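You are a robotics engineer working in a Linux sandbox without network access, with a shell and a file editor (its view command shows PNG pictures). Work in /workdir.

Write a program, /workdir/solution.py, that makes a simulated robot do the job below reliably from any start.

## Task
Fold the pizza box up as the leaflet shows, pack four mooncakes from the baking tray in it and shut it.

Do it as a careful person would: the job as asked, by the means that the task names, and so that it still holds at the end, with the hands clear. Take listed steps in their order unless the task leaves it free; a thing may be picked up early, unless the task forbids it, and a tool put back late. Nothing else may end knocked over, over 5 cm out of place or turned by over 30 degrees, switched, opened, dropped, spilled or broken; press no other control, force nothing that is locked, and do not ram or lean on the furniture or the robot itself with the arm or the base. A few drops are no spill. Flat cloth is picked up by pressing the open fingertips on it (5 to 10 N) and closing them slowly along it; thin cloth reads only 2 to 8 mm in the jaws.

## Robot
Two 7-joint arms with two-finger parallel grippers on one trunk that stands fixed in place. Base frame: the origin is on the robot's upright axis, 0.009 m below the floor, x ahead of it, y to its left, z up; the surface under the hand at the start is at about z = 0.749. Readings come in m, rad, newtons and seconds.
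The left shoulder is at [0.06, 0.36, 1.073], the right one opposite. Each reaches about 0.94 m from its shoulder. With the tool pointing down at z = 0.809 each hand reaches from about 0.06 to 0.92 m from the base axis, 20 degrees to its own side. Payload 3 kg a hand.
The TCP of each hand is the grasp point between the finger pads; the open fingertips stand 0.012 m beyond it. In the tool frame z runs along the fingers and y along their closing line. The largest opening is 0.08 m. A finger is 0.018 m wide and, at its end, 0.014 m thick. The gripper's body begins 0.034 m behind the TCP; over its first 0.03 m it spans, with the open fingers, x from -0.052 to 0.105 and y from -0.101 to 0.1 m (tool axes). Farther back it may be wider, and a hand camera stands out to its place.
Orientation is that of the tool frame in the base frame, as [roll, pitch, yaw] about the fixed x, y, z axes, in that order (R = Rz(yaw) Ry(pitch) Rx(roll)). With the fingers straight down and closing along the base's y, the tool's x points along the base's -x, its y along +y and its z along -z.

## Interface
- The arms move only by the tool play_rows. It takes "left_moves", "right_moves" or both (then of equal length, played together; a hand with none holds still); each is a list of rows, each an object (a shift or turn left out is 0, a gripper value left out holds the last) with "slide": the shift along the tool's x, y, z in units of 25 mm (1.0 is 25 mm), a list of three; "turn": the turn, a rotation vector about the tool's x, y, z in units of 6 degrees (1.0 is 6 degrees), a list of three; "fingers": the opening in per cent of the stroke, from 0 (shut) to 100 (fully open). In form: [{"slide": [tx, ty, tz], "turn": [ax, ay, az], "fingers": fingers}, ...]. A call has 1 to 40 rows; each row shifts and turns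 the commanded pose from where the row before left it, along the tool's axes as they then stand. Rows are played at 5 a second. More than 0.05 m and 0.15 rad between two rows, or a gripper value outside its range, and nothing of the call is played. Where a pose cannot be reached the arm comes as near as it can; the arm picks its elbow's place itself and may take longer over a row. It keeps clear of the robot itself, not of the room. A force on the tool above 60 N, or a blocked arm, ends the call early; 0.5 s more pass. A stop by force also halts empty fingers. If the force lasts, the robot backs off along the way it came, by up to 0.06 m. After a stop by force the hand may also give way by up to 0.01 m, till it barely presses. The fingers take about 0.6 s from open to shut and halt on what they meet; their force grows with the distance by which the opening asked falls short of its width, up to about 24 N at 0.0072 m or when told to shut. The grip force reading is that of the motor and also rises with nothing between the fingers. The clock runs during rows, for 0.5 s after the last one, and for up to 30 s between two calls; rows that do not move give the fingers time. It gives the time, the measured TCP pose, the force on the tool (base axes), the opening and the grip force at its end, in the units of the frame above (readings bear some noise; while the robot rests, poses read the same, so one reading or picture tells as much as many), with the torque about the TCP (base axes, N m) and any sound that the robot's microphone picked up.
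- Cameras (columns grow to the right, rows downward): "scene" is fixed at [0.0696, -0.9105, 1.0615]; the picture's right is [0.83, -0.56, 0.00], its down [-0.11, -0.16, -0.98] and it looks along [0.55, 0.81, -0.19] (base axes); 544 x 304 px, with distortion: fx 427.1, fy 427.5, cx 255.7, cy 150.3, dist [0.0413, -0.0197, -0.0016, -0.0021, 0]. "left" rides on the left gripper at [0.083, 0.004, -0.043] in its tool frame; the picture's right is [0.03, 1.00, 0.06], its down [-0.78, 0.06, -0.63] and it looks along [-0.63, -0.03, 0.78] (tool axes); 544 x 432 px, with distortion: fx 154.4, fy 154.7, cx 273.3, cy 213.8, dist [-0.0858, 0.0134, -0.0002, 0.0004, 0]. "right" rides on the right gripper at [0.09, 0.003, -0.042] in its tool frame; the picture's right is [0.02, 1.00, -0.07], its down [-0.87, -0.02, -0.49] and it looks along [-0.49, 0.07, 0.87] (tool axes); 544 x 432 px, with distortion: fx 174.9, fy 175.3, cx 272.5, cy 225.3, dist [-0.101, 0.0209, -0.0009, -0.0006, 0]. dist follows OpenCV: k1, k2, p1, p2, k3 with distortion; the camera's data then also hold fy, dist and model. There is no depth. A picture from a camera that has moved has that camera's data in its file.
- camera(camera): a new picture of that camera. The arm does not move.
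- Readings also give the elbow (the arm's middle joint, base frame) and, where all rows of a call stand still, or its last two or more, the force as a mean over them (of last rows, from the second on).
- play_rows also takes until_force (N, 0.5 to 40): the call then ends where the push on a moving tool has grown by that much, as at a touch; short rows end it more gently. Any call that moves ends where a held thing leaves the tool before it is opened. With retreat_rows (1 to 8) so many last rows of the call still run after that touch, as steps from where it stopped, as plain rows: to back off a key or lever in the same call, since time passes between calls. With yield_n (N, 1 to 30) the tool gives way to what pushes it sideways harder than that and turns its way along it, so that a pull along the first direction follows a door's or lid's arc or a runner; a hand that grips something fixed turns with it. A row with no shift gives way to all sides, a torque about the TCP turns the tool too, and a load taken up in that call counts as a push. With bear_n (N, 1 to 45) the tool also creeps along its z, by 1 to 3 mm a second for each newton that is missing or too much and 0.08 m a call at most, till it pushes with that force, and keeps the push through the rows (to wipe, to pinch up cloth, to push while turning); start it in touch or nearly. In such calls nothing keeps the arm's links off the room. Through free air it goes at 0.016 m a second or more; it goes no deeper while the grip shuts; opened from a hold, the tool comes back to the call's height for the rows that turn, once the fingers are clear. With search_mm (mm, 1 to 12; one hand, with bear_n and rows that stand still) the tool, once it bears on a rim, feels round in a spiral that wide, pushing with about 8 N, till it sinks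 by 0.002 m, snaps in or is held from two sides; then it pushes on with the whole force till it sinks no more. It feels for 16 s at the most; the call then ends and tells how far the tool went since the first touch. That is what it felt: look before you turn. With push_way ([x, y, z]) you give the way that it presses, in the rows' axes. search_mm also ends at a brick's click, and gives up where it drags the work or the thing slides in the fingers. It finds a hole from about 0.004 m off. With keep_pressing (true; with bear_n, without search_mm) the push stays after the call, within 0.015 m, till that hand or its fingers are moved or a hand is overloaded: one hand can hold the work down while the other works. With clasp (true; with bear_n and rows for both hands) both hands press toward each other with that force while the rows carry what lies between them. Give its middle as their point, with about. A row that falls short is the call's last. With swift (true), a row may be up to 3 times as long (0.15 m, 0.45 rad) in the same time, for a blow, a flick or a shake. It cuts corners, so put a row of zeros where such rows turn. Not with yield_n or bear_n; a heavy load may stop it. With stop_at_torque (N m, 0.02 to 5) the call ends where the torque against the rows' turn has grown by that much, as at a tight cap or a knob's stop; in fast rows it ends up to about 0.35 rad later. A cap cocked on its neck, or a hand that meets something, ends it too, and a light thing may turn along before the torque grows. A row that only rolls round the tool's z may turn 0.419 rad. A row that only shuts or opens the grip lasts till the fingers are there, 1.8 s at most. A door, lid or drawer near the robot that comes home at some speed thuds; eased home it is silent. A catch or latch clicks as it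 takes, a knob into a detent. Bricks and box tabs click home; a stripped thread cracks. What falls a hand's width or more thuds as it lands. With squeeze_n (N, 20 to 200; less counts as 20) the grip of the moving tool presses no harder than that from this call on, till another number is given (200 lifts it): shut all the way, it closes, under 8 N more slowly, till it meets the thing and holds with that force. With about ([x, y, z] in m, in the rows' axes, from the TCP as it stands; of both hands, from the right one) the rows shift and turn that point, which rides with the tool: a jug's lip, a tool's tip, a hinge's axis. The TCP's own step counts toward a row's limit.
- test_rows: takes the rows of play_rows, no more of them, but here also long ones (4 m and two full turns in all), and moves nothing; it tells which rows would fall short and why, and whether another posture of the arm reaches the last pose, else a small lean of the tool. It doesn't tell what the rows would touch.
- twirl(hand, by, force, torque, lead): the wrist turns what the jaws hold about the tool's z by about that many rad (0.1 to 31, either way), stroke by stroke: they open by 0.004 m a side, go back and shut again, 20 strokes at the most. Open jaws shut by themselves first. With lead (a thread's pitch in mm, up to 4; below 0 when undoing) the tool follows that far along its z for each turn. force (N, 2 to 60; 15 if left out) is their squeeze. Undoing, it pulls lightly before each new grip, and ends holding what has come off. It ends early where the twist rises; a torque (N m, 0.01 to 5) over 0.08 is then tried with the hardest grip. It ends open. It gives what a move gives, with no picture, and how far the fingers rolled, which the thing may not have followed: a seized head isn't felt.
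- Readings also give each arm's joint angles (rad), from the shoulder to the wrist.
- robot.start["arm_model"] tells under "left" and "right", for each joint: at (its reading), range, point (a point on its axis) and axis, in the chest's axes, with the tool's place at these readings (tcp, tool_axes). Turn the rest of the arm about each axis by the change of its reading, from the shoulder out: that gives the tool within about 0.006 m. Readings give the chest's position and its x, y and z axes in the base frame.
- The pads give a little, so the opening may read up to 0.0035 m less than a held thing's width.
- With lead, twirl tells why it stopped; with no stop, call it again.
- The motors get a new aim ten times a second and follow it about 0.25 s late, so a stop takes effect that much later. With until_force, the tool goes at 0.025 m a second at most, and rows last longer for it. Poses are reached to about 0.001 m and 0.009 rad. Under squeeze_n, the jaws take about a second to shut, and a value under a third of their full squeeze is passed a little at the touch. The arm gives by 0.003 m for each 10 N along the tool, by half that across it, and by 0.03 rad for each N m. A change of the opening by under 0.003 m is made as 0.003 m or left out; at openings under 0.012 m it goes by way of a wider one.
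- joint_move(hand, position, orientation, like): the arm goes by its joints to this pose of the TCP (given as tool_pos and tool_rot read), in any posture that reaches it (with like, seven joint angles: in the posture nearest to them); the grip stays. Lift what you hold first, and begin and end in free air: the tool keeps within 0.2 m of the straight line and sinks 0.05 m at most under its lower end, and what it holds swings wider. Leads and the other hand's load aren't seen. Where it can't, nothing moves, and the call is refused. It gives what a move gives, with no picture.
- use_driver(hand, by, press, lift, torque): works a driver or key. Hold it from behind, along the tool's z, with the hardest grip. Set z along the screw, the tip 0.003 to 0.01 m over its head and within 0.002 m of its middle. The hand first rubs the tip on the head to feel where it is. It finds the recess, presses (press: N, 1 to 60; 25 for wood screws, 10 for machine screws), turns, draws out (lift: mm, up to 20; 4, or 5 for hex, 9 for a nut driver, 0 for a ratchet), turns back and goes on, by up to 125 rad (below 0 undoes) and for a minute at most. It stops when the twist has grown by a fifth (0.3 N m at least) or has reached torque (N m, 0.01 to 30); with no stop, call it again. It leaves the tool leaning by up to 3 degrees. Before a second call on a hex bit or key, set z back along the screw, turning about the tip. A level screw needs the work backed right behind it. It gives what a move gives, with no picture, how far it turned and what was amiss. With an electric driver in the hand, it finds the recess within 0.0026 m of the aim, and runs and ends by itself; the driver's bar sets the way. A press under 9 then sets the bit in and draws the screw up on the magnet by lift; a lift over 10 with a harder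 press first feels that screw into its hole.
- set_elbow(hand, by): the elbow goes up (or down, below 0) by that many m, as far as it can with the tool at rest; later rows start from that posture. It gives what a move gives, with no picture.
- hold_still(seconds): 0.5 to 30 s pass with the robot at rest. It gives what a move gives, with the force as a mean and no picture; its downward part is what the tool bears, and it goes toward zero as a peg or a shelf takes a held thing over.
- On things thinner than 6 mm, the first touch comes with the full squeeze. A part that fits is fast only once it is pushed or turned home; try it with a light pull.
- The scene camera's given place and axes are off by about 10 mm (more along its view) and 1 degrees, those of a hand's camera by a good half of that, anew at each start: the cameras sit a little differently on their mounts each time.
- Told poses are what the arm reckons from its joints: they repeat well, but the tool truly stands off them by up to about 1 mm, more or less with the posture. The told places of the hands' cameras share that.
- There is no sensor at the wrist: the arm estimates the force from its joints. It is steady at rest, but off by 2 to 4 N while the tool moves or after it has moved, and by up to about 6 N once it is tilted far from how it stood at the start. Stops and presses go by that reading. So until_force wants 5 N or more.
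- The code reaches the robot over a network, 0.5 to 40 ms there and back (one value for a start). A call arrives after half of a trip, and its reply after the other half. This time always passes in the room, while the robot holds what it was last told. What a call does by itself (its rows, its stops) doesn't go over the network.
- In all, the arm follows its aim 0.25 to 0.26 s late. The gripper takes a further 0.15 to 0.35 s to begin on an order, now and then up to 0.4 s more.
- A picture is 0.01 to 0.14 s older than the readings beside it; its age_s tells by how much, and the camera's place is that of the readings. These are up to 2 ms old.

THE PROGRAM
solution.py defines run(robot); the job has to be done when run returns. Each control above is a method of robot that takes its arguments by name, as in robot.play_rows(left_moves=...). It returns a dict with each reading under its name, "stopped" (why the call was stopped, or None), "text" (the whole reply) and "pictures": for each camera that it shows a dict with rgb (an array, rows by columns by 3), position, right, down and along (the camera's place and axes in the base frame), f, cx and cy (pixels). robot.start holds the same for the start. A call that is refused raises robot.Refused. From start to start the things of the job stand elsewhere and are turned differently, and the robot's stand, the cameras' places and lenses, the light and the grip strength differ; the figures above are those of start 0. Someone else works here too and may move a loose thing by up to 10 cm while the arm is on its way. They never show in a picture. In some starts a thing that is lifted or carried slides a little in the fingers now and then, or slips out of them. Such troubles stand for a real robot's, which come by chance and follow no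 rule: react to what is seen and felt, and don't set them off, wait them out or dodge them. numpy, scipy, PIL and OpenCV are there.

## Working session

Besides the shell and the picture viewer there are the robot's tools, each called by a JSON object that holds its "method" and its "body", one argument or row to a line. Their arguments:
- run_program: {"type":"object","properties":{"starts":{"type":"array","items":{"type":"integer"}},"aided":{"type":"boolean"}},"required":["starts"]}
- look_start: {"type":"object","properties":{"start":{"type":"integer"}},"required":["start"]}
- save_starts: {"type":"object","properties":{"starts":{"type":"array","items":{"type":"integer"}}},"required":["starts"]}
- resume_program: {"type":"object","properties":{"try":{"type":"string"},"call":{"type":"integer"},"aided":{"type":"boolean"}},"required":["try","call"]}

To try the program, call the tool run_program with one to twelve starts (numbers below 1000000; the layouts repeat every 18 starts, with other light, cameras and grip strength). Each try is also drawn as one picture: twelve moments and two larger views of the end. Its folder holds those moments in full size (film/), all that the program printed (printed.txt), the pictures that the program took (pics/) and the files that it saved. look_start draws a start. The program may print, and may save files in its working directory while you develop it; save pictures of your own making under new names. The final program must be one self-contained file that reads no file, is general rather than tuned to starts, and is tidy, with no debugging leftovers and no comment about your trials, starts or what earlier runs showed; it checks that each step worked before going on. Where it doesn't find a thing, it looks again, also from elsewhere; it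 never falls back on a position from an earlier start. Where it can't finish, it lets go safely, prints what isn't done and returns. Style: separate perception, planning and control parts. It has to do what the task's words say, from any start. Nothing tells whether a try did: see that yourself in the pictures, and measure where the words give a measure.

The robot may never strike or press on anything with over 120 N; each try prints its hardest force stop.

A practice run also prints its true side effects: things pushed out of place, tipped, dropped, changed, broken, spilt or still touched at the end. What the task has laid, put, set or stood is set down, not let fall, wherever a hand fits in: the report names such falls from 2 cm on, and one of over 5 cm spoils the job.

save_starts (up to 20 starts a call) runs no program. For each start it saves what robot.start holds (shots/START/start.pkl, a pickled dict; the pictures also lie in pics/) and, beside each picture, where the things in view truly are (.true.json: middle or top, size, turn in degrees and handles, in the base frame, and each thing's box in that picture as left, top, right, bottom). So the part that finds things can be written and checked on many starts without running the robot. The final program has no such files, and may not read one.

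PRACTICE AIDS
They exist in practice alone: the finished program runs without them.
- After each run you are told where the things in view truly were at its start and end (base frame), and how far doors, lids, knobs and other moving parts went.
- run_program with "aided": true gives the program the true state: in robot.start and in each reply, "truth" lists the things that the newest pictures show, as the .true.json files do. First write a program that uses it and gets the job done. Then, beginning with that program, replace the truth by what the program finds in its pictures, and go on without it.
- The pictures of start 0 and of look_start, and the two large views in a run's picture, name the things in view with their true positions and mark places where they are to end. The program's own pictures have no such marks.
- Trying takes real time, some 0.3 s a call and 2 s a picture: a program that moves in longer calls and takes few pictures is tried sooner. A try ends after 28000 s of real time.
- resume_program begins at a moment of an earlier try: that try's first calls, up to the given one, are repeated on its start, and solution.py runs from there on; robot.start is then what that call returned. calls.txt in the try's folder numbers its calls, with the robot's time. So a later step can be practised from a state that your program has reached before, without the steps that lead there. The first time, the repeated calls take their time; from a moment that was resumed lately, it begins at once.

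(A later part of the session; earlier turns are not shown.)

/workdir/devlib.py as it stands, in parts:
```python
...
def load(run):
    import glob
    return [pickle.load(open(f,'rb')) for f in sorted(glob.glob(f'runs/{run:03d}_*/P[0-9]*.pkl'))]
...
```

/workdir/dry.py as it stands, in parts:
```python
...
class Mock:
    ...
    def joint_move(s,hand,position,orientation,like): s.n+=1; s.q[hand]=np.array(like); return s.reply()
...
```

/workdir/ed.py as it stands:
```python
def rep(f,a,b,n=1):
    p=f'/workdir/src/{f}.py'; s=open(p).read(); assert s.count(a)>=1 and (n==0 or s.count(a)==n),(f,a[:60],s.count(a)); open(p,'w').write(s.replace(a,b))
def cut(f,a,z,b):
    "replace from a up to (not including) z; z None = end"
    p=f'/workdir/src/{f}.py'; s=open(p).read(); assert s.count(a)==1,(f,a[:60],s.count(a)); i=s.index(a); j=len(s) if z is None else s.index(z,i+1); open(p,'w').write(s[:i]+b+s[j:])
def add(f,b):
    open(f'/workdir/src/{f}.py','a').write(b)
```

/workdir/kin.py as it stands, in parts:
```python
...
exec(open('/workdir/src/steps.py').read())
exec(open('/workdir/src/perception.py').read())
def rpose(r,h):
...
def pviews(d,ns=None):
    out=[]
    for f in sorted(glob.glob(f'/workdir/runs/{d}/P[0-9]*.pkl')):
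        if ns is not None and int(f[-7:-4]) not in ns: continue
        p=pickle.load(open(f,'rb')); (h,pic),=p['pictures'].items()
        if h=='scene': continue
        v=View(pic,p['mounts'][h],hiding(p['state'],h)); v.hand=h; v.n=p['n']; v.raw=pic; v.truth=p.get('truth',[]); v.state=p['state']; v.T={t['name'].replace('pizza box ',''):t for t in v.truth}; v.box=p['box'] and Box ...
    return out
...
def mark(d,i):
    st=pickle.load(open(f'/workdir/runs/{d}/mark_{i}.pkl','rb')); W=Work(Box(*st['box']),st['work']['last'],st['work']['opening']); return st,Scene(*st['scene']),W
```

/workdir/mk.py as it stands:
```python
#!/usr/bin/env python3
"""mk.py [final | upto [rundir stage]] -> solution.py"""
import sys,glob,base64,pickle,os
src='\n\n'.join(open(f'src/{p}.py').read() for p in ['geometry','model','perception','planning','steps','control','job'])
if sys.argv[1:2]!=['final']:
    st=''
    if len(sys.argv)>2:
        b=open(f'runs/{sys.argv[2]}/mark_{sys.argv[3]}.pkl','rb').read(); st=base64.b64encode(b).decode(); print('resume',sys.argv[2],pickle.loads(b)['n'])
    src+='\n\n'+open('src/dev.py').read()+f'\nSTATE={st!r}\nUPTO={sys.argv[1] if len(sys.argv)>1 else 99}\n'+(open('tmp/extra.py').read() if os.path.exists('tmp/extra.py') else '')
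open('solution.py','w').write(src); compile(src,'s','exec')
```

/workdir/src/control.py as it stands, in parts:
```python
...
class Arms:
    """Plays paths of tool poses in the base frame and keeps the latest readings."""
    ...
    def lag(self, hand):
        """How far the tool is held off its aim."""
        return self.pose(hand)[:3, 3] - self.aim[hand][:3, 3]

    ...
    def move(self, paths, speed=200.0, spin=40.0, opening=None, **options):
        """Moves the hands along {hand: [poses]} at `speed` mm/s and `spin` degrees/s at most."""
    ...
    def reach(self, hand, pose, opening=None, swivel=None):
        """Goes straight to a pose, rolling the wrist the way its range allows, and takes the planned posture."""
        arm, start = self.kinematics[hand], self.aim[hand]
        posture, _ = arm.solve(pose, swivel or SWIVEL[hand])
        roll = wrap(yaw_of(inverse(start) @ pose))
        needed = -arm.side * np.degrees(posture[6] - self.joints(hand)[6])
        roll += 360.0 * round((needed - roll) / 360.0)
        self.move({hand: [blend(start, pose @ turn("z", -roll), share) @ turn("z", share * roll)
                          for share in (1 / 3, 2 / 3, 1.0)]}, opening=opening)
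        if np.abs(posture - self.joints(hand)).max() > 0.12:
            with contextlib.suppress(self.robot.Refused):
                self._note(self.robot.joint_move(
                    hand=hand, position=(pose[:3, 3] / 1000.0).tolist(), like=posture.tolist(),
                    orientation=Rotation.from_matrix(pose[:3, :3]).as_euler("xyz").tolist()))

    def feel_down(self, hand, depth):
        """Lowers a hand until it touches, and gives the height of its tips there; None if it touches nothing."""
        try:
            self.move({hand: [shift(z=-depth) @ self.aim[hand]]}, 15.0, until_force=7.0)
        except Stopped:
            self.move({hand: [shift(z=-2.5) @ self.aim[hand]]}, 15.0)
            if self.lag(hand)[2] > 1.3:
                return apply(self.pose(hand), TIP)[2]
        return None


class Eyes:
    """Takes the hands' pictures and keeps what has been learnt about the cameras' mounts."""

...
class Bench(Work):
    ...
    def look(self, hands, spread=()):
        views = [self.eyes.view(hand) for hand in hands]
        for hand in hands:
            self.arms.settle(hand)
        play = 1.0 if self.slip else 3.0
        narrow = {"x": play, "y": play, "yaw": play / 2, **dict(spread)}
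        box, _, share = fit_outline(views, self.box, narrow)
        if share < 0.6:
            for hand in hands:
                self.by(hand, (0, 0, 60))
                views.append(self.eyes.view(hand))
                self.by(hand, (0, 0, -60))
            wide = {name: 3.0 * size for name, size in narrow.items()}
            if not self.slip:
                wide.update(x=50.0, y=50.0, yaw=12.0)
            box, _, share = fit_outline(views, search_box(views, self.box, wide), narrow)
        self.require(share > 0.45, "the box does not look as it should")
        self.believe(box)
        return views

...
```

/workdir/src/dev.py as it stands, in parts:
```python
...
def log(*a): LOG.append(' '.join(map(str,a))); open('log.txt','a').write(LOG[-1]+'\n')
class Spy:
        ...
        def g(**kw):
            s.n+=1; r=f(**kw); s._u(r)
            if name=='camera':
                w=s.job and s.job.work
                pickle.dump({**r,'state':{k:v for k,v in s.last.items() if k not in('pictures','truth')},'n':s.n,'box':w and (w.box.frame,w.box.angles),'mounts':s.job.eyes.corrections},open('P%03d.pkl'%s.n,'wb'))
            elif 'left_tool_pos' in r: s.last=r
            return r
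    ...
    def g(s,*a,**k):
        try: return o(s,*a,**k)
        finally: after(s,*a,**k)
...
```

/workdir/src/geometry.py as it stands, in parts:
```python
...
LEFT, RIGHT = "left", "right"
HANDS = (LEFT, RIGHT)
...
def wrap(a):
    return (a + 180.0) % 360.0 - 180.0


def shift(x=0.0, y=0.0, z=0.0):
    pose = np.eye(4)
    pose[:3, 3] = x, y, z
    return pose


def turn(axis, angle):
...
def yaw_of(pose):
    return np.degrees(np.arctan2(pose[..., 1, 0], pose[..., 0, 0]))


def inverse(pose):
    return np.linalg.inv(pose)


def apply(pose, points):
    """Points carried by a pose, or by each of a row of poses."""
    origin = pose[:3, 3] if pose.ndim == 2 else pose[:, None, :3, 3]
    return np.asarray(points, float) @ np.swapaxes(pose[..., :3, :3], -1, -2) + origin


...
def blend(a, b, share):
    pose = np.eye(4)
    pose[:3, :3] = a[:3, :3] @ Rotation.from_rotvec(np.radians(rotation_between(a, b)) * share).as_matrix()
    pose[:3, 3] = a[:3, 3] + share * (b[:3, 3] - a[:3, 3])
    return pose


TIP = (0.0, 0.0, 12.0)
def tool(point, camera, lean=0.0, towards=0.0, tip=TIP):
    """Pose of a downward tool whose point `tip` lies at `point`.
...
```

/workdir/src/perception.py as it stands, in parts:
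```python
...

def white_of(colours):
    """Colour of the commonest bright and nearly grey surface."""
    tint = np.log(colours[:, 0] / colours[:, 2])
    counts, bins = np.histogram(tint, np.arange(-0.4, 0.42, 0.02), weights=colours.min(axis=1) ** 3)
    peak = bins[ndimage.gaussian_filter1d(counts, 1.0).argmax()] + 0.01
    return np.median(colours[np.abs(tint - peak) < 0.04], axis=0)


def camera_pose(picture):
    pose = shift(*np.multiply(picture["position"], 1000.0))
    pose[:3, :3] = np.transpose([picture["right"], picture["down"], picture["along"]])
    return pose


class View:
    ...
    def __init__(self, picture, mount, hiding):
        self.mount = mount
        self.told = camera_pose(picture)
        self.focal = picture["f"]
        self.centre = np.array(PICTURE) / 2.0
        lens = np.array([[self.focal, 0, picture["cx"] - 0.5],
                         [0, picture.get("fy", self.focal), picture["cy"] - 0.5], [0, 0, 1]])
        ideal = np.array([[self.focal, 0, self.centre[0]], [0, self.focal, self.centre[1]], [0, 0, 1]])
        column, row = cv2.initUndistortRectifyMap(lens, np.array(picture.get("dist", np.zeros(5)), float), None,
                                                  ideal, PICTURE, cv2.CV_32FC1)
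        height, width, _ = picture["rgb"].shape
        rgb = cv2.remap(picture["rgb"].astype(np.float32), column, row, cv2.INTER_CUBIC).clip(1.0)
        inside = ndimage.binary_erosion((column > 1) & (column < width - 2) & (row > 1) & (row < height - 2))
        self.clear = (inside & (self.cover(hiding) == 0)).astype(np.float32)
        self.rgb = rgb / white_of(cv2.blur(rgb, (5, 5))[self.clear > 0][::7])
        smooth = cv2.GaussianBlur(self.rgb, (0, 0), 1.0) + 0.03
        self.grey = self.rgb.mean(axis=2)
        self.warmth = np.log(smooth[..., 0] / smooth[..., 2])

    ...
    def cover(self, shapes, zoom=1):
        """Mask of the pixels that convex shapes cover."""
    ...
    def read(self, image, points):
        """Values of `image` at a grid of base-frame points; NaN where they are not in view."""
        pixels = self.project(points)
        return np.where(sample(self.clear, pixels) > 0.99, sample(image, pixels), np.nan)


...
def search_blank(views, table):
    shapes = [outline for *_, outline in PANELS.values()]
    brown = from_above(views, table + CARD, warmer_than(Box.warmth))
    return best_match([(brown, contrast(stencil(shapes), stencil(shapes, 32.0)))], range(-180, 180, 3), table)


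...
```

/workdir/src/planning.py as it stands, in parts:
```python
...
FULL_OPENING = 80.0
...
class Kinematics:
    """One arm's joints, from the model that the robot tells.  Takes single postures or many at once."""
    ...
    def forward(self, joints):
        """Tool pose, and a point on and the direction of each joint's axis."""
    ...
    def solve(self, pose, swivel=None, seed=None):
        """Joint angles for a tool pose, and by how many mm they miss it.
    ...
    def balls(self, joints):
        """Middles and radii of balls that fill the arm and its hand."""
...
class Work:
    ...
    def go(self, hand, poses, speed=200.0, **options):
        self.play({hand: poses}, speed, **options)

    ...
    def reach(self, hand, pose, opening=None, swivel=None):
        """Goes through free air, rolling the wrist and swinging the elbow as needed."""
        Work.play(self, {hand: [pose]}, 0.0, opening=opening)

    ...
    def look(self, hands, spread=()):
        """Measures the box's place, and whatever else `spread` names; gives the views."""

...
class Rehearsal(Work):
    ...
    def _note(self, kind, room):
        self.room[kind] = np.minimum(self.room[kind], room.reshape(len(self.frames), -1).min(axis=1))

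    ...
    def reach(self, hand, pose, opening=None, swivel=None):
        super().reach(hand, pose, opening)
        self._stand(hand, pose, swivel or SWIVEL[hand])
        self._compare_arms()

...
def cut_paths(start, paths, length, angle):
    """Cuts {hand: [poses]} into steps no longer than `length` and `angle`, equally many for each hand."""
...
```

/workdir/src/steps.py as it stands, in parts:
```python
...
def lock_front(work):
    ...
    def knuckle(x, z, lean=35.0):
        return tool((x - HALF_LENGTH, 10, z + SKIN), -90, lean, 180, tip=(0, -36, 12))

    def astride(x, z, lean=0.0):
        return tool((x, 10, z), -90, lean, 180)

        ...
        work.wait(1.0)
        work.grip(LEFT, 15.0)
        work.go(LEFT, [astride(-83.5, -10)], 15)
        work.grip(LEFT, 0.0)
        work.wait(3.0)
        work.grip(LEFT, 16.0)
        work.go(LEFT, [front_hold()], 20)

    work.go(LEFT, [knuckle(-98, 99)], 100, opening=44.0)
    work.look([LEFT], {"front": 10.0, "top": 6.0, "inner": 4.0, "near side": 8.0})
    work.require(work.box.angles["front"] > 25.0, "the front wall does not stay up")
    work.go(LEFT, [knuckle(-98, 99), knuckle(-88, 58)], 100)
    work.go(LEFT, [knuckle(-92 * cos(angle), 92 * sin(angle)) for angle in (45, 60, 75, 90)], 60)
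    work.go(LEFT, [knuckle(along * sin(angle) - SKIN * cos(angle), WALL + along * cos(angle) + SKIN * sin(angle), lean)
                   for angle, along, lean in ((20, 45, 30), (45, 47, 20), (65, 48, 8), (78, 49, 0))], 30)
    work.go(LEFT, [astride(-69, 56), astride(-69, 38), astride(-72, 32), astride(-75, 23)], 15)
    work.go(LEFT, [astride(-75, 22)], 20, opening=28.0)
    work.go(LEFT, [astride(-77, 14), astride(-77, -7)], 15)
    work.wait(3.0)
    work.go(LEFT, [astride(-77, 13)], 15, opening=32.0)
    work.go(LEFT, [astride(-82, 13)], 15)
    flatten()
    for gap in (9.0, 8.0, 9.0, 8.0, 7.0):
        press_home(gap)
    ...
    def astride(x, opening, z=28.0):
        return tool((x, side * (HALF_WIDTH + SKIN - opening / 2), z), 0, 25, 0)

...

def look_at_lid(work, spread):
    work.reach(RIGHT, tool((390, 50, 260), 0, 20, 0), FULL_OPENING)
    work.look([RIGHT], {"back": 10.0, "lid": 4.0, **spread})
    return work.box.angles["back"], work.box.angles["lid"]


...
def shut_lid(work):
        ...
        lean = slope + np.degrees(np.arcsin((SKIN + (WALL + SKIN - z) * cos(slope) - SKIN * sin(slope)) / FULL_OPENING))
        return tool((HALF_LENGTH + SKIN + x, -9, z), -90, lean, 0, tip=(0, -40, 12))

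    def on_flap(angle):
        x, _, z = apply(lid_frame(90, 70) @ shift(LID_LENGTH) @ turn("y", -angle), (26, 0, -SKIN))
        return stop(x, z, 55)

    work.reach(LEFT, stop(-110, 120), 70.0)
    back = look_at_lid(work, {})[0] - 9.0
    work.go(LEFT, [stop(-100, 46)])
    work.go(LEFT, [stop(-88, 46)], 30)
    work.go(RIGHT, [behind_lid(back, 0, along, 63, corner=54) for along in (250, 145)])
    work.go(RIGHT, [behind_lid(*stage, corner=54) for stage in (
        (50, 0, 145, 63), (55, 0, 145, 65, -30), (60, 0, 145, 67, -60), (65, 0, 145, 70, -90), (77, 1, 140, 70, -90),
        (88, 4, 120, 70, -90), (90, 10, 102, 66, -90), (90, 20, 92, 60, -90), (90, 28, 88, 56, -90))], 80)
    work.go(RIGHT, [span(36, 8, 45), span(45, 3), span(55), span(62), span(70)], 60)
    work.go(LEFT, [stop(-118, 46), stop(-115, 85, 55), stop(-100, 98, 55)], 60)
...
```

View /workdir/tmp/a.png

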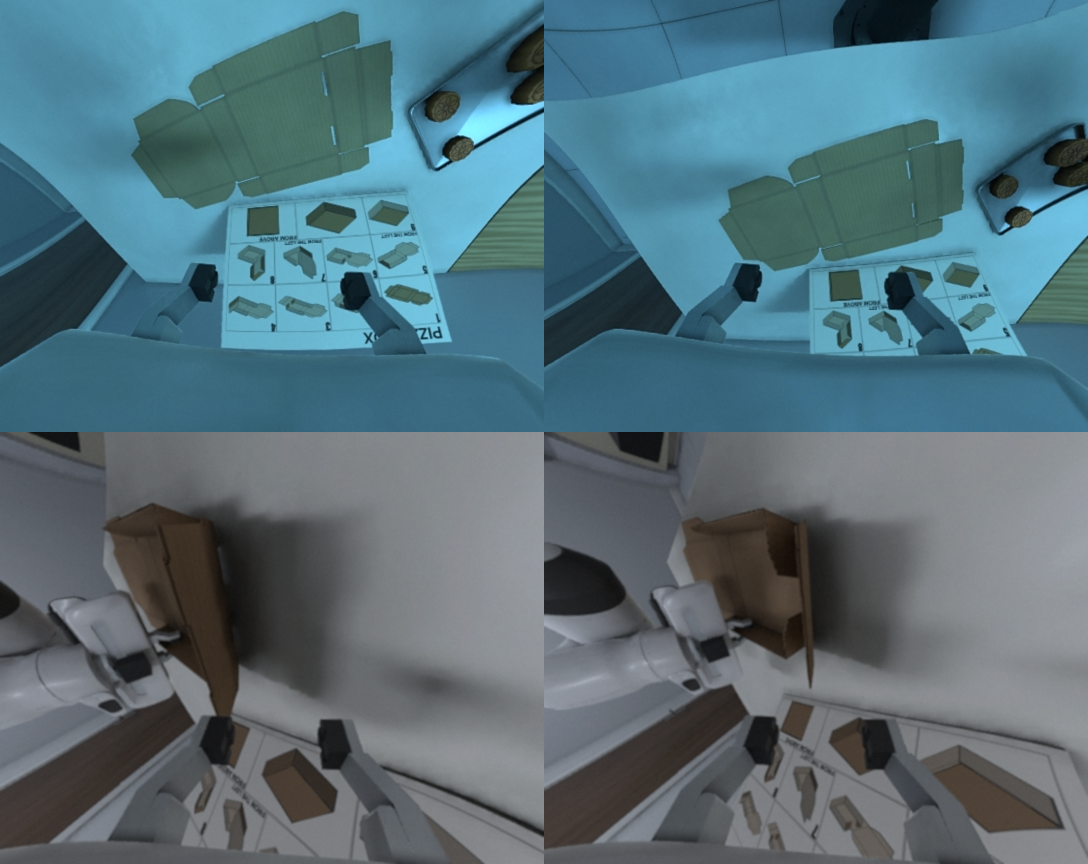

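```bash
cd /workdir && cat > tmp/q.py <<'EOF'
from kin import *
import re,collections
from PIL import Image
seen=set()
for d in sorted(glob.glob('runs/09[045]*')+glob.glob('runs/068*')+glob.glob('runs/06[0-7]*'),reverse=True):
    s=d.split('start')[1]
    if s in seen or not os.path.exists(d+'/P002.pkl'): continue
    seen.add(s); o=[]
    for n in (1,2):
        p=pickle.load(open(d+'/P%03d.pkl'%n,'rb')); (h,pic),=p['pictures'].items(); c=pic['rgb'].reshape(-1,3)+1.0
        o.append('%.2f/%.2f/%d'%(np.median(np.log(c[:,0]/c[:,2])),np.median(np.log(c[:,1]/np.sqrt(c[:,0]*c[:,2]))),np.median(c)))
    print(s,*o,end=' | ')
print()
E=collections.defaultdict(list)
for d in sorted(glob.glob('runs/09[045]*')):
    prev=None;k=0
    for l in open(d+'/log.txt'):
        if l.startswith('=='): stage=int(l.split()[1]);k=0
        m=re.search(r'#(-?\d+),(-?\d+),(-?\d+) y(-?\d+)',l)
        if not m: continue
        e=np.array(m.groups(),float)[[0,1,3]]
        if 'LOOK' in l: E[stage,min(k,1)].append(np.r_[prev,e,float(l.split()[2])]);k+=1
        prev=e
np.set_printoptions(precision=1)
for k,v in sorted(E.items()):
    v=np.array(v); print(k,len(v),'rms',np.sqrt((v[:,:6]**2).mean(0)),'max',np.abs(v[:,:6]).max(0),'share min %.2f med %.2f'%(v[:,6].min(),np.median(v[:,6])))
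EOF
./q tmp/q.py
```

```text
64 0.11/-0.01/73 0.16/0.05/76 | 63 -0.07/0.06/59 0.03/0.02/77 | 61 0.07/-0.03/78 0.19/0.08/78 | 60 0.07/0.10/82 0.01/0.07/87 | 59 0.03/-0.02/103 -0.02/0.05/84 | 58 -0.04/0.01/92 -0.08/-0.01/73 | 57 0.04/0.07/82 0.04/0.03/85 | 56 0.15/0.02/78 0.14/0.07/66 | 55 -0.07/-0.00/99 0.11/0.02/81 | 54 0.06/0.04/80 -0.72/0.21/106 | 53 0.12/0.01/74 0.08/0.03/76 | 52 0.01/0.03/106 -0.04/-0.04/73 | 51 -0.02/-0.01/69 0.10/0.01/65 | 50 0.04/0.07/76 0.19/-0.01/64 | 49 -0.06/-0.00/77 0.08/-0.07/76 | 48 0.13/0.09/67 0.15/0.07/103 | 42 0.06/0.05/105 0.08/0.02/91 | 30 0.09/0.05/98 0.11/0.04/80 | 26 0.07/0.01/65 0.02/0.11/72 | 47 0.09/-0.05/75 0.07/0.01/77 | 46 -0.03/-0.05/77 0.01/-0.04/76 | 45 -0.04/0.08/66 0.08/0.08/75 | 38 0.03/-0.04/85 0.20/0.02/99 | 33 0.06/0.06/59 0.06/0.05/71 | 32 0.15/0.02/93 0.13/0.05/80 | 31 -0.04/0.03/83 0.01/0.02/70 | 35 0.06/0.08/79 0.00/0.06/81 | 34 0.10/0.03/71 0.12/-0.03/84 | 29 0.15/-0.00/100 0.07/-0.01/93 | 28 0.14/0.03/72 0.21/0.05/69 | 25 0.10/0.04/84 0.00/0.02/82 | 5 0.05/0.06/81 0.15/-0.06/75 | 4 0.07/0.00/74 0.00/0.09/77 | 3 -0.10/0.01/88 -0.03/-0.04/79 | 14 0.03/0.00/65 -0.03/0.05/72 | 1 0.08/-0.03/84 0.29/0.04/85 | 0 -0.05/-0.01/82 0.03/-0.07/64 | 6 0.15/0.04/74 0.00/0.05/60 | 2 0.10/0.01/65 0.01/-0.02/79 | 
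(1, 0) 29 rms [0.8 0.6 0.3 0.9 0.6 0.4] max [2. 1. 1. 2. 1. 1.] share min 0.75 med 0.98
(1, 1) 29 rms [1.4 3.4 0.4 0.7 0.9 0.3] max [4. 8. 1. 2. 2. 1.] share min 0.88 med 0.98
(2, 0) 29 rms [0.7 0.9 0.3 0.9 0.8 0.3] max [2. 2. 1. 2. 2. 1.] share min 0.86 med 0.98
(2, 1) 1 rms [2. 2. 0. 1. 2. 0.] max [2. 2. 0. 1. 2. 0.] share min 0.97 med 0.97
(3, 0) 29 rms [1.2 1.4 0.3 0.7 0.7 0.3] max [3. 3. 1. 2. 2. 1.] share min 0.56 med 0.62
(4, 0) 28 rms [2.2 0.7 0.5 1.  0.8 0.3] max [4. 1. 1. 2. 2. 1.] share min 0.85 med 0.97
(6, 0) 28 rms [1.2 0.6 0.4 1.7 0.8 0.4] max [3. 1. 1. 5. 2. 1.] share min 0.68 med 0.82
(7, 0) 26 rms [1.  1.  0.4 0.8 0.7 0.5] max [2. 3. 1. 2. 1. 1.] share min 0.84 med 0.94
(7, 1) 26 rms [0.9 0.7 0.5 0.9 0.8 0.4] max [2. 1. 1. 2. 2. 1.] share min 0.91 med 0.99
(9, 0) 26 rms [0.9 1.  0.4 0.9 0.9 0.4] max [2. 3. 1. 2. 2. 1.] share min 0.59 med 0.85
(10, 0) 26 rms [1.1 0.9 0.5 1.  1.  0.4] max [2. 2. 1. 2. 2. 1.] share min 0.68 med 0.91
(10, 1) 26 rms [0.7 1.  0.3 0.7 1.  0.3] max [2. 2. 1. 2. 2. 1.] share min 0.76 med 0.93
(11, 0) 26 rms [0.9 1.  0.2 1.1 0.8 0.3] max [2. 2. 1. 3. 2. 1.] share min 0.70 med 0.97
(11, 1) 78 rms [1.4 0.9 0.4 1.5 1.1 0.5] max [3. 2. 1. 3. 2. 1.] share min 0.82 med 0.97
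(12, 0) 26 rms [1.5 1.3 0.3 1.6 1.  0.5] max [3. 3. 1. 3. 2. 1.] share min 0.68 med 0.93
(13, 0) 26 rms [1.5 1.3 0.5 1.2 0.9 0.3] max [3. 2. 1. 2. 2. 1.] share min 0.86 med 0.95
(13, 1) 101 rms [1.1 0.8 0.4 1.1 0.8 0.4] max [2. 2. 1. 2. 2. 1.] share min 0.85 med 0.96
(14, 0) 25 rms [3.6 3.1 0.6 2.2 1.  0.4] max [17. 15.  2.  7.  2.  1.] share min 0.86 med 0.94
(15, 0) 25 rms [2.9 1.  0.3 0.7 0.6 0.2] max [5. 2. 1. 2. 1. 1.] share min 0.97 med 1.00
```

{"method": "save_starts", "body": {
  "starts": [1000,1001,1002,1003,1004,1005,1006,1007,1008,1009,1010,1011,1012,1013,1014,1015,1016,1017,1018,1019]
}}

```text
start 1000: the simulator could not run this start; take another
start 1001: the simulator could not run this start; take another
start 1002: the simulator could not run this start; take another
start 1003: the simulator could not run this start; take another
start 1004: the simulator could not run this start; take another
start 1005: the simulator could not run this start; take another
start 1006: the simulator could not run this start; take another
start 1007: the simulator could not run this start; take another
start 1008: the simulator could not run this start; take another
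start 1009: the simulator could not run this start; take another
start 1010: the simulator could not run this start; take another
start 1011: the simulator could not run this start; take another
start 1012: the simulator could not run this start; take another
start 1013: the simulator could not run this start; take another
start 1014: the simulator could not run this start; take another
start 1015: the simulator could not run this start; take another
shots/1016: start.pkl, pics/000_scene.true.json, pics/000_right.true.json, pics/000_left.true.json
shots/1017: start.pkl, pics/000_scene.true.json, pics/000_right.true.json, pics/000_left.true.json
shots/1018: start.pkl, pics/000_scene.true.json, pics/000_right.true.json, pics/000_left.true.json
shots/1019: start.pkl, pics/000_scene.true.json, pics/000_right.true.json, pics/000_left.true.json
```

```bash
cd /workdir && for d in runs/09[045]*; do sed -n '/== 14/,$p' $d/log.txt | grep -m1 LOOK | sed "s|^|$(basename $d) |"; done | awk '{print $1,$4,$5}' | tr '\n' ';'
```

```text
090_start26 0.93 #1,-1,1;090_start31 0.92 #0,0,1;090_start32 0.93 #1,0,1;090_start33 0.97 #2,-1,1;090_start38 0.97 #2,-2,2;090_start45 0.92 #2,-0,1;090_start46 0.95 #-2,-1,1;090_start47 0.99 #1,-0,2;094_start26 0.90 #2,-0,1;094_start30 0.93 #3,-0,1;094_start42 0.96 #1,0,2;094_start48 0.92 #2,-1,1;094_start49 0.94 #3,-0,2;094_start50 0.91 #1,-0,1;094_start51 0.96 #1,-1,1;095_start52 0.89 #1,-1,2;095_start53 0.94 #2,-1,1;095_start56 0.94 #1,-1,2;095_start57 0.86 #-7,-2,0;095_start58 0.96 #1,0,1;095_start59 0.95 #2,-1,1;095_start60 0.96 #-2,-2,1;095_start61 0.97 #-2,-2,1;095_start63 0.97 #2,-0,1;095_start64 0.91 #1,0,1;
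```

{"method": "save_starts", "body": {
  "starts": [1020,1021,1022,1023,1024,1025,1026,1027,1028,1029,1030,1031,1032,1033,1034,1035,1036,1037,1038,1039]
}}

```text
shots/1020: start.pkl, pics/000_scene.true.json, pics/000_right.true.json, pics/000_left.true.json
shots/1021: start.pkl, pics/000_scene.true.json, pics/000_right.true.json, pics/000_left.true.json
shots/1022: start.pkl, pics/000_scene.true.json, pics/000_right.true.json, pics/000_left.true.json
shots/1023: start.pkl, pics/000_scene.true.json, pics/000_right.true.json, pics/000_left.true.json
shots/1024: start.pkl, pics/000_scene.true.json, pics/000_right.true.json, pics/000_left.true.json
shots/1025: start.pkl, pics/000_scene.true.json, pics/000_right.true.json, pics/000_left.true.json
shots/1026: start.pkl, pics/000_scene.true.json, pics/000_right.true.json, pics/000_left.true.json
shots/1027: start.pkl, pics/000_scene.true.json, pics/000_right.true.json, pics/000_left.true.json
shots/1028: start.pkl, pics/000_scene.true.json, pics/000_right.true.json, pics/000_left.true.json
shots/1029: start.pkl, pics/000_scene.true.json, pics/000_right.true.json, pics/000_left.true.json
shots/1030: start.pkl, pics/000_scene.true.json, pics/000_right.true.json, pics/000_left.true.json
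shots/1031: start.pkl, pics/000_scene.true.json, pics/000_right.true.json, pics/000_left.true.json
shots/1032: start.pkl, pics/000_scene.true.json, pics/000_right.true.json, pics/000_left.true.json
shots/1033: start.pkl, pics/000_scene.true.json, pics/000_right.true.json, pics/000_left.true.json
shots/1034: start.pkl, pics/000_scene.true.json, pics/000_right.true.json, pics/000_left.true.json
shots/1035: start.pkl, pics/000_scene.true.json, pics/000_right.true.json, pics/000_left.true.json
shots/1036: start.pkl, pics/000_scene.true.json, pics/000_right.true.json, pics/000_left.true.json
shots/1037: start.pkl, pics/000_scene.true.json, pics/000_right.true.json, pics/000_left.true.json
shots/1038: start.pkl, pics/000_scene.true.json, pics/000_right.true.json, pics/000_left.true.json
shots/1039: start.pkl, pics/000_scene.true.json, pics/000_right.true.json, pics/000_left.true.json
```

```bash
cd /workdir && ./lg 095_start57 13 15 130 | tail -27; echo; ./lg 095_start57 12 13 130 | tail -12
```

```text
377 l -479,175,49 e -0.7,-0.4,-0.3 F -2,-1,-2 w47.6/3.4 #2,-2,0 BW40 LW94 RW94 FL53
378 l -140,-30,47 e -0.0,0.3,-1.0 F -6,-1,-1 w47.6/2.4 #2,-2,0 FL53
380 l -30,-30,69 e -0.2,0.0,-0.6 F -3,-1,-0 w47.6/3.0 #2,-2,0 BW40 
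385 l -30,-30,12 e -0.3,0.1,-0.1 F -3,-2,1 w47.6/3.3 #2,-2,0 BW40 
386 l -30,-30,12 e -0.5,0.2,-0.1 F -3,-2,0 w56 #2,-2,0 BW40 
387 l -31,-30,88 e -0.8,0.4,0.2 F -3,-1,-1 w56 #2,-2,0 BW40 
388 l 9,1,150 e -0.7,0.6,0.2 F -4,0,-2 w80 #2,-2,0 BW40 
390 LOOK 0.95 #1,-2,0 BW=36(40)±1
PACKED [-38.6  31. ] [28.4 31.5] [-35.8 -28.4] [ 27.4 -26.7]
== 14 shut the lid 390 [ 543.6 -114.   -73.1]
391 l -114,0,112 e -0.6,0.3,0.7 F -2,-2,1 w69 #1,-2,0 FL53
393 r 390,50,260 e -0.0,-0.3,-0.2 F 0,-0,0 w80 #1,-2,0 FL53
394 LOOK 0.86 #-7,-2,0 BW=37(?)±1 LID=4(?)±1
395 l -103,-1,37 e 0.4,-0.6,-0.2 F -3,0,0 w69 #-7,-2,0 FL53
396 l -92,0,37 e -0.6,0.0,-0.8 F -5,-3,0 w69 #-1,-1,0 FL53
397 r 261,54,84 e -0.2,-0.4,0.4 F 2,-3,4 w80 #0,-2,0 LW94 FL53
398 r 78,-9,83 e 0.9,0.3,-0.2 F 3,-4,4 w80 #-1,-1,0 LBE90 RBE90 BW90 LID25 RW94 
399 r 53,-9,59 e 1.0,0.3,0.9 F 4,-3,1 w80 #-1,-1,0 LBE90 RBE90 BW90 LID67 FL53
400 l -105,1,90 e -0.3,0.6,0.1 F -4,-2,-1 w69 #-1,-1,0 LBE90 RBE90 BW90 LID68 RW94 FL53
401 l -74,0,72 e -1.1,0.5,0.1 F -6,1,2 w69 #-1,-1,0 RBE90 BW87 LID72 FL101
402 l -79,0,62 e -1.4,0.3,0.2 F -6,-1,3 w69 #-1,-1,0 BW87 LID82 FL92
402 r 51,-9,53 e 1.0,0.0,0.2 F 6,-1,-0 w80 #-1,-1,0 BW87 LID82 FL92
403 l -106,0,67 e -1.0,0.4,0.3 F -2,-1,-0 w69 #-2,-1,0 BW86 LID82 FL91
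404 r 49,-8,45 e 1.0,0.5,0.4 F 2,-0,3 w80 #-2,-1,0 LBE90 RBE90 BW88 LID94 FL86
405 wait #-2,-1,0 LBE90 RBE90 BW88 LID94 FL86
406 r 65,-9,79 e 1.0,-0.3,-0.1 F 1,1,-2 w80 #-2,-1,0 LBE90 RBE90 BW88 LID94 FL86
== 15 check 406 [ 545.6 -122.1  -73.4]

233 r 382,-1,135 e 0.6,-0.5,0.7 F 1,-1,2 w0 #1,-2,0 y-1 FL53
235 l -87,7,14 e 1.0,-1.2,0.0 F -3,0,-1 w9.4/27.9 #-7,-2,37 t24 FL53
236 r 252,-0,125 e 1.1,-0.4,-0.1 F 2,-2,3 w0 #-8,-2,37 t24 LW94 RW94 FL53
237 l -82,7,12 e -0.2,-0.6,1.8 F -3,-1,5 w9.4/28.2 #1,-2,0 LID4 LW94 RW94 FL53
237 r 213,-0,137 e 0.1,-0.3,-0.1 F 3,-3,2 w0 #1,-2,0 LID4 LW94 RW94 FL53
238 r 73,-0,181 e 0.3,-0.3,0.4 F 1,-4,2 w0 #0,-2,0 LID8 LW94 RW94 FL53
239 wait #1,-1,0 LID8 LW94 RW94 FL53
240 r 255,-0,86 e 0.6,-0.0,-0.1 F 2,-2,2 w0 #1,-1,0 LW94 RW94 FL53
241 r 355,-0,126 e 1.5,-0.4,-0.0 F 1,-1,2 w0 #1,-1,0 FL53
242 r 391,50,261 e 0.5,-0.1,0.6 F 2,-1,0 w80 #1,-1,0 BW40 
244 LOOK 0.68 #-0,-1,0 BW=35(40)±1 LID=6(?)±1
== 13 pack the cakes 244 [ 543.9 -117.2  -73.1]
```

```bash
cd /workdir && for d in runs/09[045]*; do sed -n '/== 14/,$p' $d/log.txt | grep -m1 -B1 LOOK | head -1 | grep -o '#[^ ]*' | sed "s|^|$(basename $d) |"; done | grep -E '[0-9]{2},' ; cat > tmp/cam.py <<'EOF'
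from kin import *
rows=[]
for f in sorted(glob.glob('shots/*/start.pkl')):
    s=pickle.load(open(f,'rb'))
    for h in ('left','right','scene'):
        im=s['pictures'][h]['rgb']; c=im.reshape(-1,3)+1.0; g=im.mean(2).astype('float32')
        hp=g-cv2.GaussianBlur(g,(0,0),1.0); gr=np.hypot(*np.gradient(g)); g2=np.hypot(*np.gradient(cv2.GaussianBlur(g,(0,0),2.0)))
        rows.append((f.split('/')[1],h,np.median(np.log(c[:,0]/c[:,2])),np.median(np.log(c[:,1]/np.sqrt(c[:,0]*c[:,2]))),np.median(c),np.median(np.abs(hp)),np.percentile(gr,99.7)/np.percentile(g2,99.7),np.percentile(g,0.3),(im.max(2)>250).mean()))
for cams in (('left','right'),('scene',)):
  R=[r for r in rows if r[1] in cams]; print(cams,len(R))
  for k,n in enumerate(['tint','green','level','noise','sharp','black','sat']):
    R.sort(key=lambda r:r[2+k]); print(' ',n,*['%s%s %.2f'%(r[0],r[1][0],r[2+k]) for r in R[:3]+[R[len(R)//2]]+R[-3:]],sep=' | ')
EOF
./q tmp/cam.py
```

```text
095_start58 #17,15,1
('left', 'right') 84
  | tint | 1020r -0.10 | 3l -0.10 | 1018l -0.07 | 1032l 0.07 | 10l 0.20 | 1029l 0.25 | 1r 0.30
  | green | 0r -0.07 | 5r -0.07 | 16r -0.05 | 7r 0.03 | 1019r 0.11 | 1017r 0.12 | 1036r 0.12
  | level | 15r 58.00 | 6r 63.00 | 16l 65.00 | 1030l 79.00 | 16r 100.00 | 11l 101.00 | 7r 102.00
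  | noise | 6r 0.38 | 1035r 0.41 | 14l 0.42 | 1032l 0.68 | 11l 1.24 | 1027r 1.27 | 1l 1.28
  | sharp | 1023r 1.89 | 14l 1.96 | 4l 1.98 | 1026r 2.50 | 1024r 3.04 | 1031l 3.10 | 8r 3.49
  | black | 0r 5.67 | 1020r 6.67 | 15r 7.00 | 1034l 12.00 | 1021l 17.00 | 11l 17.67 | 1019l 18.33
  | sat | 0r 0.00 | 1020r 0.00 | 15r 0.00 | 1034l 0.00 | 1021l 0.00 | 1019l 0.00 | 11l 0.00
('scene',) 42
  | tint | 1016s -0.13 | 13s -0.10 | 1034s -0.09 | 8s 0.05 | 1019s 0.18 | 1031s 0.19 | 1036s 0.21
  | green | 14s -0.05 | 1028s -0.05 | 1039s -0.03 | 1033s 0.02 | 1027s 0.09 | 6s 0.10 | 1036s 0.11
  | level | 4s 54.00 | 1036s 56.00 | 1016s 67.00 | 9s 78.00 | 11s 92.00 | 7s 96.00 | 1027s 98.00
  | noise | 1023s 0.41 | 1034s 0.42 | 4s 0.44 | 1022s 0.73 | 11s 1.26 | 10s 1.26 | 3s 1.39
  | sharp | 16s 2.31 | 1021s 2.39 | 1039s 2.43 | 11s 3.00 | 1s 3.62 | 1032s 3.77 | 1035s 4.65
  | black | 1035s 5.33 | 1039s 5.67 | 0s 5.67 | 11s 9.67 | 1021s 14.67 | 1033s 14.67 | 1020s 17.00
  | sat | 1039s 0.00 | 0s 0.00 | 1022s 0.00 | 1032s 0.00 | 15s 0.00 | 1035s 0.00 | 1019s 0.00
```

```bash
cd /workdir && ./lg 095_start58 13 15 120 | awk '/LOOK|PACKED|==/ {print; next} {match($0,/#[^ ]*/); k=substr($0,RSTART,RLENGTH); split(substr(k,2),a,","); if ((a[1]-p1)^2+(a[2]-p2)^2>9) {print prev; print}; p1=a[1];p2=a[2]; prev=$0}'
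```

```text
== 13 pack the cakes 247 [ 488.5 -237.   -87.1]
252 LOOK 0.98 #1,-0,1 BW=35(40)±1
PACKED
285 LOOK 0.99 #1,-0,1 BW=35(40)±1
PACKED [27.4 28.3]
312 LOOK 0.98 #1,-0,1 BW=35(40)±1
PACKED [27.6 28.3] [ 24.7 -27.6]
339 LOOK 0.99 #1,-0,1 BW=35(39)±1
PACKED [-33.   27.3] [27.1 28.2] [ 28.2 -27.9]
366 LOOK 0.98 #1,-0,1 BW=35(39)±1
PACKED [-31.9 -28.7] [-33.1  27.4] [27.1 28.3] [ 28.2 -27.8]
== 14 shut the lid 366 [ 488.3 -238.4  -87.1]
367 l -114,-0,112 e -0.3,-0.0,0.4 F -1,-1,0 w70 #1,-0,1 FL53
369 r 390,51,260 e 0.2,0.7,-0.3 F 1,0,-1 w80 #17,15,1 y-2 FL53
370 LOOK 0.96 #1,0,1 BW=35(?)±1 LID=3(?)±1
369 r 390,51,260 e 0.2,0.7,-0.3 F 1,0,-1 w80 #17,15,1 y-2 FL53
371 l -104,0,37 e -0.4,0.2,-0.3 F -0,-1,-0 w70 #1,0,1 FL53
378 r 52,-9,53 e 1.6,-0.1,0.1 F 7,-0,1 w80 #1,1,1 LBE90 RBE90 BW89 LID80 FL94
379 l -106,-0,67 e -0.6,-0.1,-0.2 F -0,-0,-1 w70 #-3,1,1 RBE90 BW86 LID83 FL91
== 15 check 382 [ 503.8 -253.6  -89.2]
```

```bash
cd /workdir && sed -n '365,371p' runs/095_start58/calls.txt; cat > tmp/q.py <<'EOF'
from kin import *
np.set_printoptions(precision=0,suppress=True,linewidth=200)
d='095_start58'
st,sc,W=mark(d,14); arm=Kinematics(st['start'],LEFT); F=W.box.frame
q=np.array(st['reading']['left_joint angles']); start=st['aim'][LEFT]
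pose=F@tool((-110,0,120),0,65,180,tip=(9,0,12))
posture,_=arm.solve(pose,20.)
roll = wrap(yaw_of(inverse(start) @ pose)); needed = -arm.side * np.degrees(posture[6] - q[6]); roll += 360.0 * round((needed - roll) / 360.0)
for p in cut_paths({LEFT:start},{LEFT:[blend(start, pose @ turn("z", -roll), s) @ turn("z", s * roll) for s in (1/3,2/3,1.)]},40,8)[LEFT]:
    q=arm.solve(p,None,q)[0]; m,r=arm.balls(q); m=apply(inverse(F),m); k=(m[:,2]-r).argmin(); tips=apply(inverse(F)@p,[(0,s*50,12) for s in (1,-1)])
print(np.degrees(q),np.degrees(posture))
for t in np.linspace(0,1,5):
    j=q+t*(posture-q); m,r=arm.balls(j); m=apply(inverse(F),m); print(apply(inverse(F)@arm.forward(j)[0],TIP),(m[:,2]-r).min().round())
EOF
./q tmp/q.py
```

```text
365 652.2 s joint_move
366 652.2 s camera
367 657.6 s play_rows
368 660.2 s joint_move
369 661.4 s play_rows
370 661.4 s camera
371 662.6 s play_rows
[-25.  84.  77. 124.  47. -15.  45.] [  9.  37.  35. 118. 111.  33.  21.]
[-114.   -0.  112.] 89.0
[-119.  -61.   48.] 34.0
[-133.  -76.   23.] 13.0
[-133.  -51.   42.] 30.0
[-114.   -0.  112.] 89.0
```

```bash
cd /workdir && cp -r src old/src_095 && cat > tmp/e.py <<'EOF'
import sys; sys.path.insert(0,'/workdir')
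from ed import *
cut('perception','def white_of(colours):','def camera_pose','''def white_of(colours, grey):
    """Colour of the commonest bright surface that has about the tint of `grey`."""
    tint = np.log(colours[:, 0] / colours[:, 2] * grey[2] / grey[0])
    counts, bins = np.histogram(tint, np.arange(-0.4, 0.42, 0.02), weights=(colours / grey).min(axis=1) ** 3)
    peak = bins[ndimage.gaussian_filter1d(counts, 1.0).argmax()] + 0.01
    return np.median(colours[np.abs(tint - peak) < 0.04], axis=0)


''')
rep('perception','''        self.clear = (inside & (self.cover(hiding) == 0)).astype(np.float32)
        self.rgb = rgb / white_of(cv2.blur(rgb, (5, 5))[self.clear > 0][::7])
''','''        robot, colours = self.cover(hiding) > 0, cv2.blur(rgb, (5, 5))
        self.clear = (inside & ~robot).astype(np.float32)
        self.rgb = rgb / white_of(colours[inside & ~robot][::7], np.median(colours[inside & robot][::7], axis=0))
''')
cut('control','        if np.abs(posture - self.joints(hand)).max() > 0.12:','    def feel_down','''        if np.abs(posture - self.joints(hand)).max() > 0.12:
            self._take_posture(hand, posture)

    def _take_posture(self, hand, posture):
        """Swings the arm about its tool, by steps so small that the fingers stay in their place."""
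        pose, start = self.aim[hand], self.joints(hand)
        postures = np.linspace(start, posture, 2 + int(np.abs(posture - start).max() / 0.4))[1:]
        poses = self.kinematics[hand].forward(postures)[0]
        poses[:, :3, 3], poses[-1] = pose[:3, 3], pose
        try:
            for joints, between in zip(postures, poses):
                self._note(self.robot.joint_move(
                    hand=hand, position=(between[:3, 3] / 1000.0).tolist(), like=joints.tolist(),
                    orientation=Rotation.from_matrix(between[:3, :3]).as_euler("xyz").tolist()))
                self.aim[hand] = between
        except self.robot.Refused:
            self.move({hand: [pose]})

''')
rep('control','self.move({hand: [shift(z=-depth) @ self.aim[hand]]}, 15.0, until_force=7.0)','self.move({hand: [shift(z=-depth) @ self.aim[hand]]}, 9.0, until_force=7.0)')
rep('control','''            wide = {name: 3.0 * size for name, size in narrow.items()}
''','''            wide = {name: 3.0 * size for name, size in dict(spread).items()}
''')
rep('control','play = 1.0 if self.slip else 3.0','play = 0.7 if self.slip else 3.0')
rep('steps','tip=(0, -36, 12))\n\n    def astride(x, z, lean','tip=(0, -39, 12))\n\n    def astride(x, z, lean')
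rep('steps','work.go(LEFT, [knuckle(-98, 99)], 100, opening=44.0)','work.go(LEFT, [knuckle(-98, 99)], 100, opening=50.0)')
rep('steps','[astride(-69, 56), astride(-69, 38), astride(-72, 32), astride(-75, 23)]','[astride(-72, 56), astride(-72, 38), astride(-75, 32), astride(-78, 23)]')
rep('steps','''def look_at_lid(work, spread):
    work.reach(RIGHT, tool((390, 50, 260), 0, 20, 0), FULL_OPENING)
    work.look([RIGHT], {''','''def look_at_lid(work, spread, hands=(RIGHT,)):
    work.reach(RIGHT, tool((390, 50, 260), 0, 20, 0), FULL_OPENING)
    work.look(hands, {''')
rep('steps','back = look_at_lid(work, {})[0] - 9.0','back = look_at_lid(work, {}, HANDS)[0] - 9.0')
add('dev','''
_tp=Arms._take_posture
def tp(a,h,p):
    d=np.abs(p-a.joints(h)).max(); _tp(a,h,p)
    if d>0.4: log(a.robot.n,'POSTURE',h,'%.2f -> %.2f'%(d,np.abs(p-a.joints(h)).max()),'lag %.1f'%np.linalg.norm(a.lag(h)))
Arms._take_posture=tp
''')
EOF
python3 tmp/e.py; cat > tmp/q.py <<'EOF'
from kin import *
import kin
new=white_of; rec=[]
def both(c,g):
    a=new(c,g); b=new(c,np.ones(3,'f')); rec.append((np.log(a[0]/a[2]*g[2]/g[0]),np.log(a[0]/a[2]*b[2]/b[0]))); return a
kin.white_of=both
for d in ['095_start%d'%s for s in (52,53,56,57,58,61,64)]+['094_start50','094_start42']:
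    rec.clear(); V=pviews(d); r=np.array(rec); print(d,len(V),'white vs robot',r[:,0].min().round(2),r[:,0].max().round(2),'changed',[(v.n,round(float(x),2)) for v,x in zip(V,r[:,1]) if abs(x)>0.04])
V=pviews('095_start54'); print(search_blank(V[:2],740.)[1],[round(float(np.median(v.warmth[(v.warmth>0.25)&(v.clear>0)])),2) for v in V])
T=[t for t in V[1].truth if t['name']=='mooncake']; print([v.read(v.warmth,np.array([[t['centre'] for t in T]])*1000) for v in V[:3]])
EOF
./q tmp/q.py; grep -n "work.look(\[.*\])$\|work.look(HANDS)" src/*.py
```

```text
095_start52 51 white vs robot -0.04 0.07 changed []
095_start53 51 white vs robot -0.2 0.11 changed []
095_start56 50 white vs robot -0.05 0.07 changed []
095_start57 50 white vs robot -0.13 0.09 changed [(333, 0.13)]
095_start58 50 white vs robot -0.12 0.07 changed []
095_start61 50 white vs robot -0.05 0.08 changed []
095_start64 50 white vs robot -0.08 0.06 changed []
094_start50 51 white vs robot -0.1 0.1 changed [(364, 0.11)]
094_start42 51 white vs robot -0.06 0.06 changed [(22, 0.06), (47, 0.07)]
0.8472614 [0.42, 0.36, 0.36, 0.34, 0.37, 0.43, 0.37]
[array([[0.97, 0.87, 0.89, 0.93]], dtype=float32), array([[0.76,  nan, 0.74,  nan]], dtype=float32), array([[0.76, 0.75, 0.7 , 0.8 ]], dtype=float32)]
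src/steps.py:51:    work.look(HANDS)
src/steps.py:60:    work.look(HANDS)
src/steps.py:99:    work.look(HANDS)
```

```bash
cd /workdir && ./mk.py && echo built
```

```text
built
```

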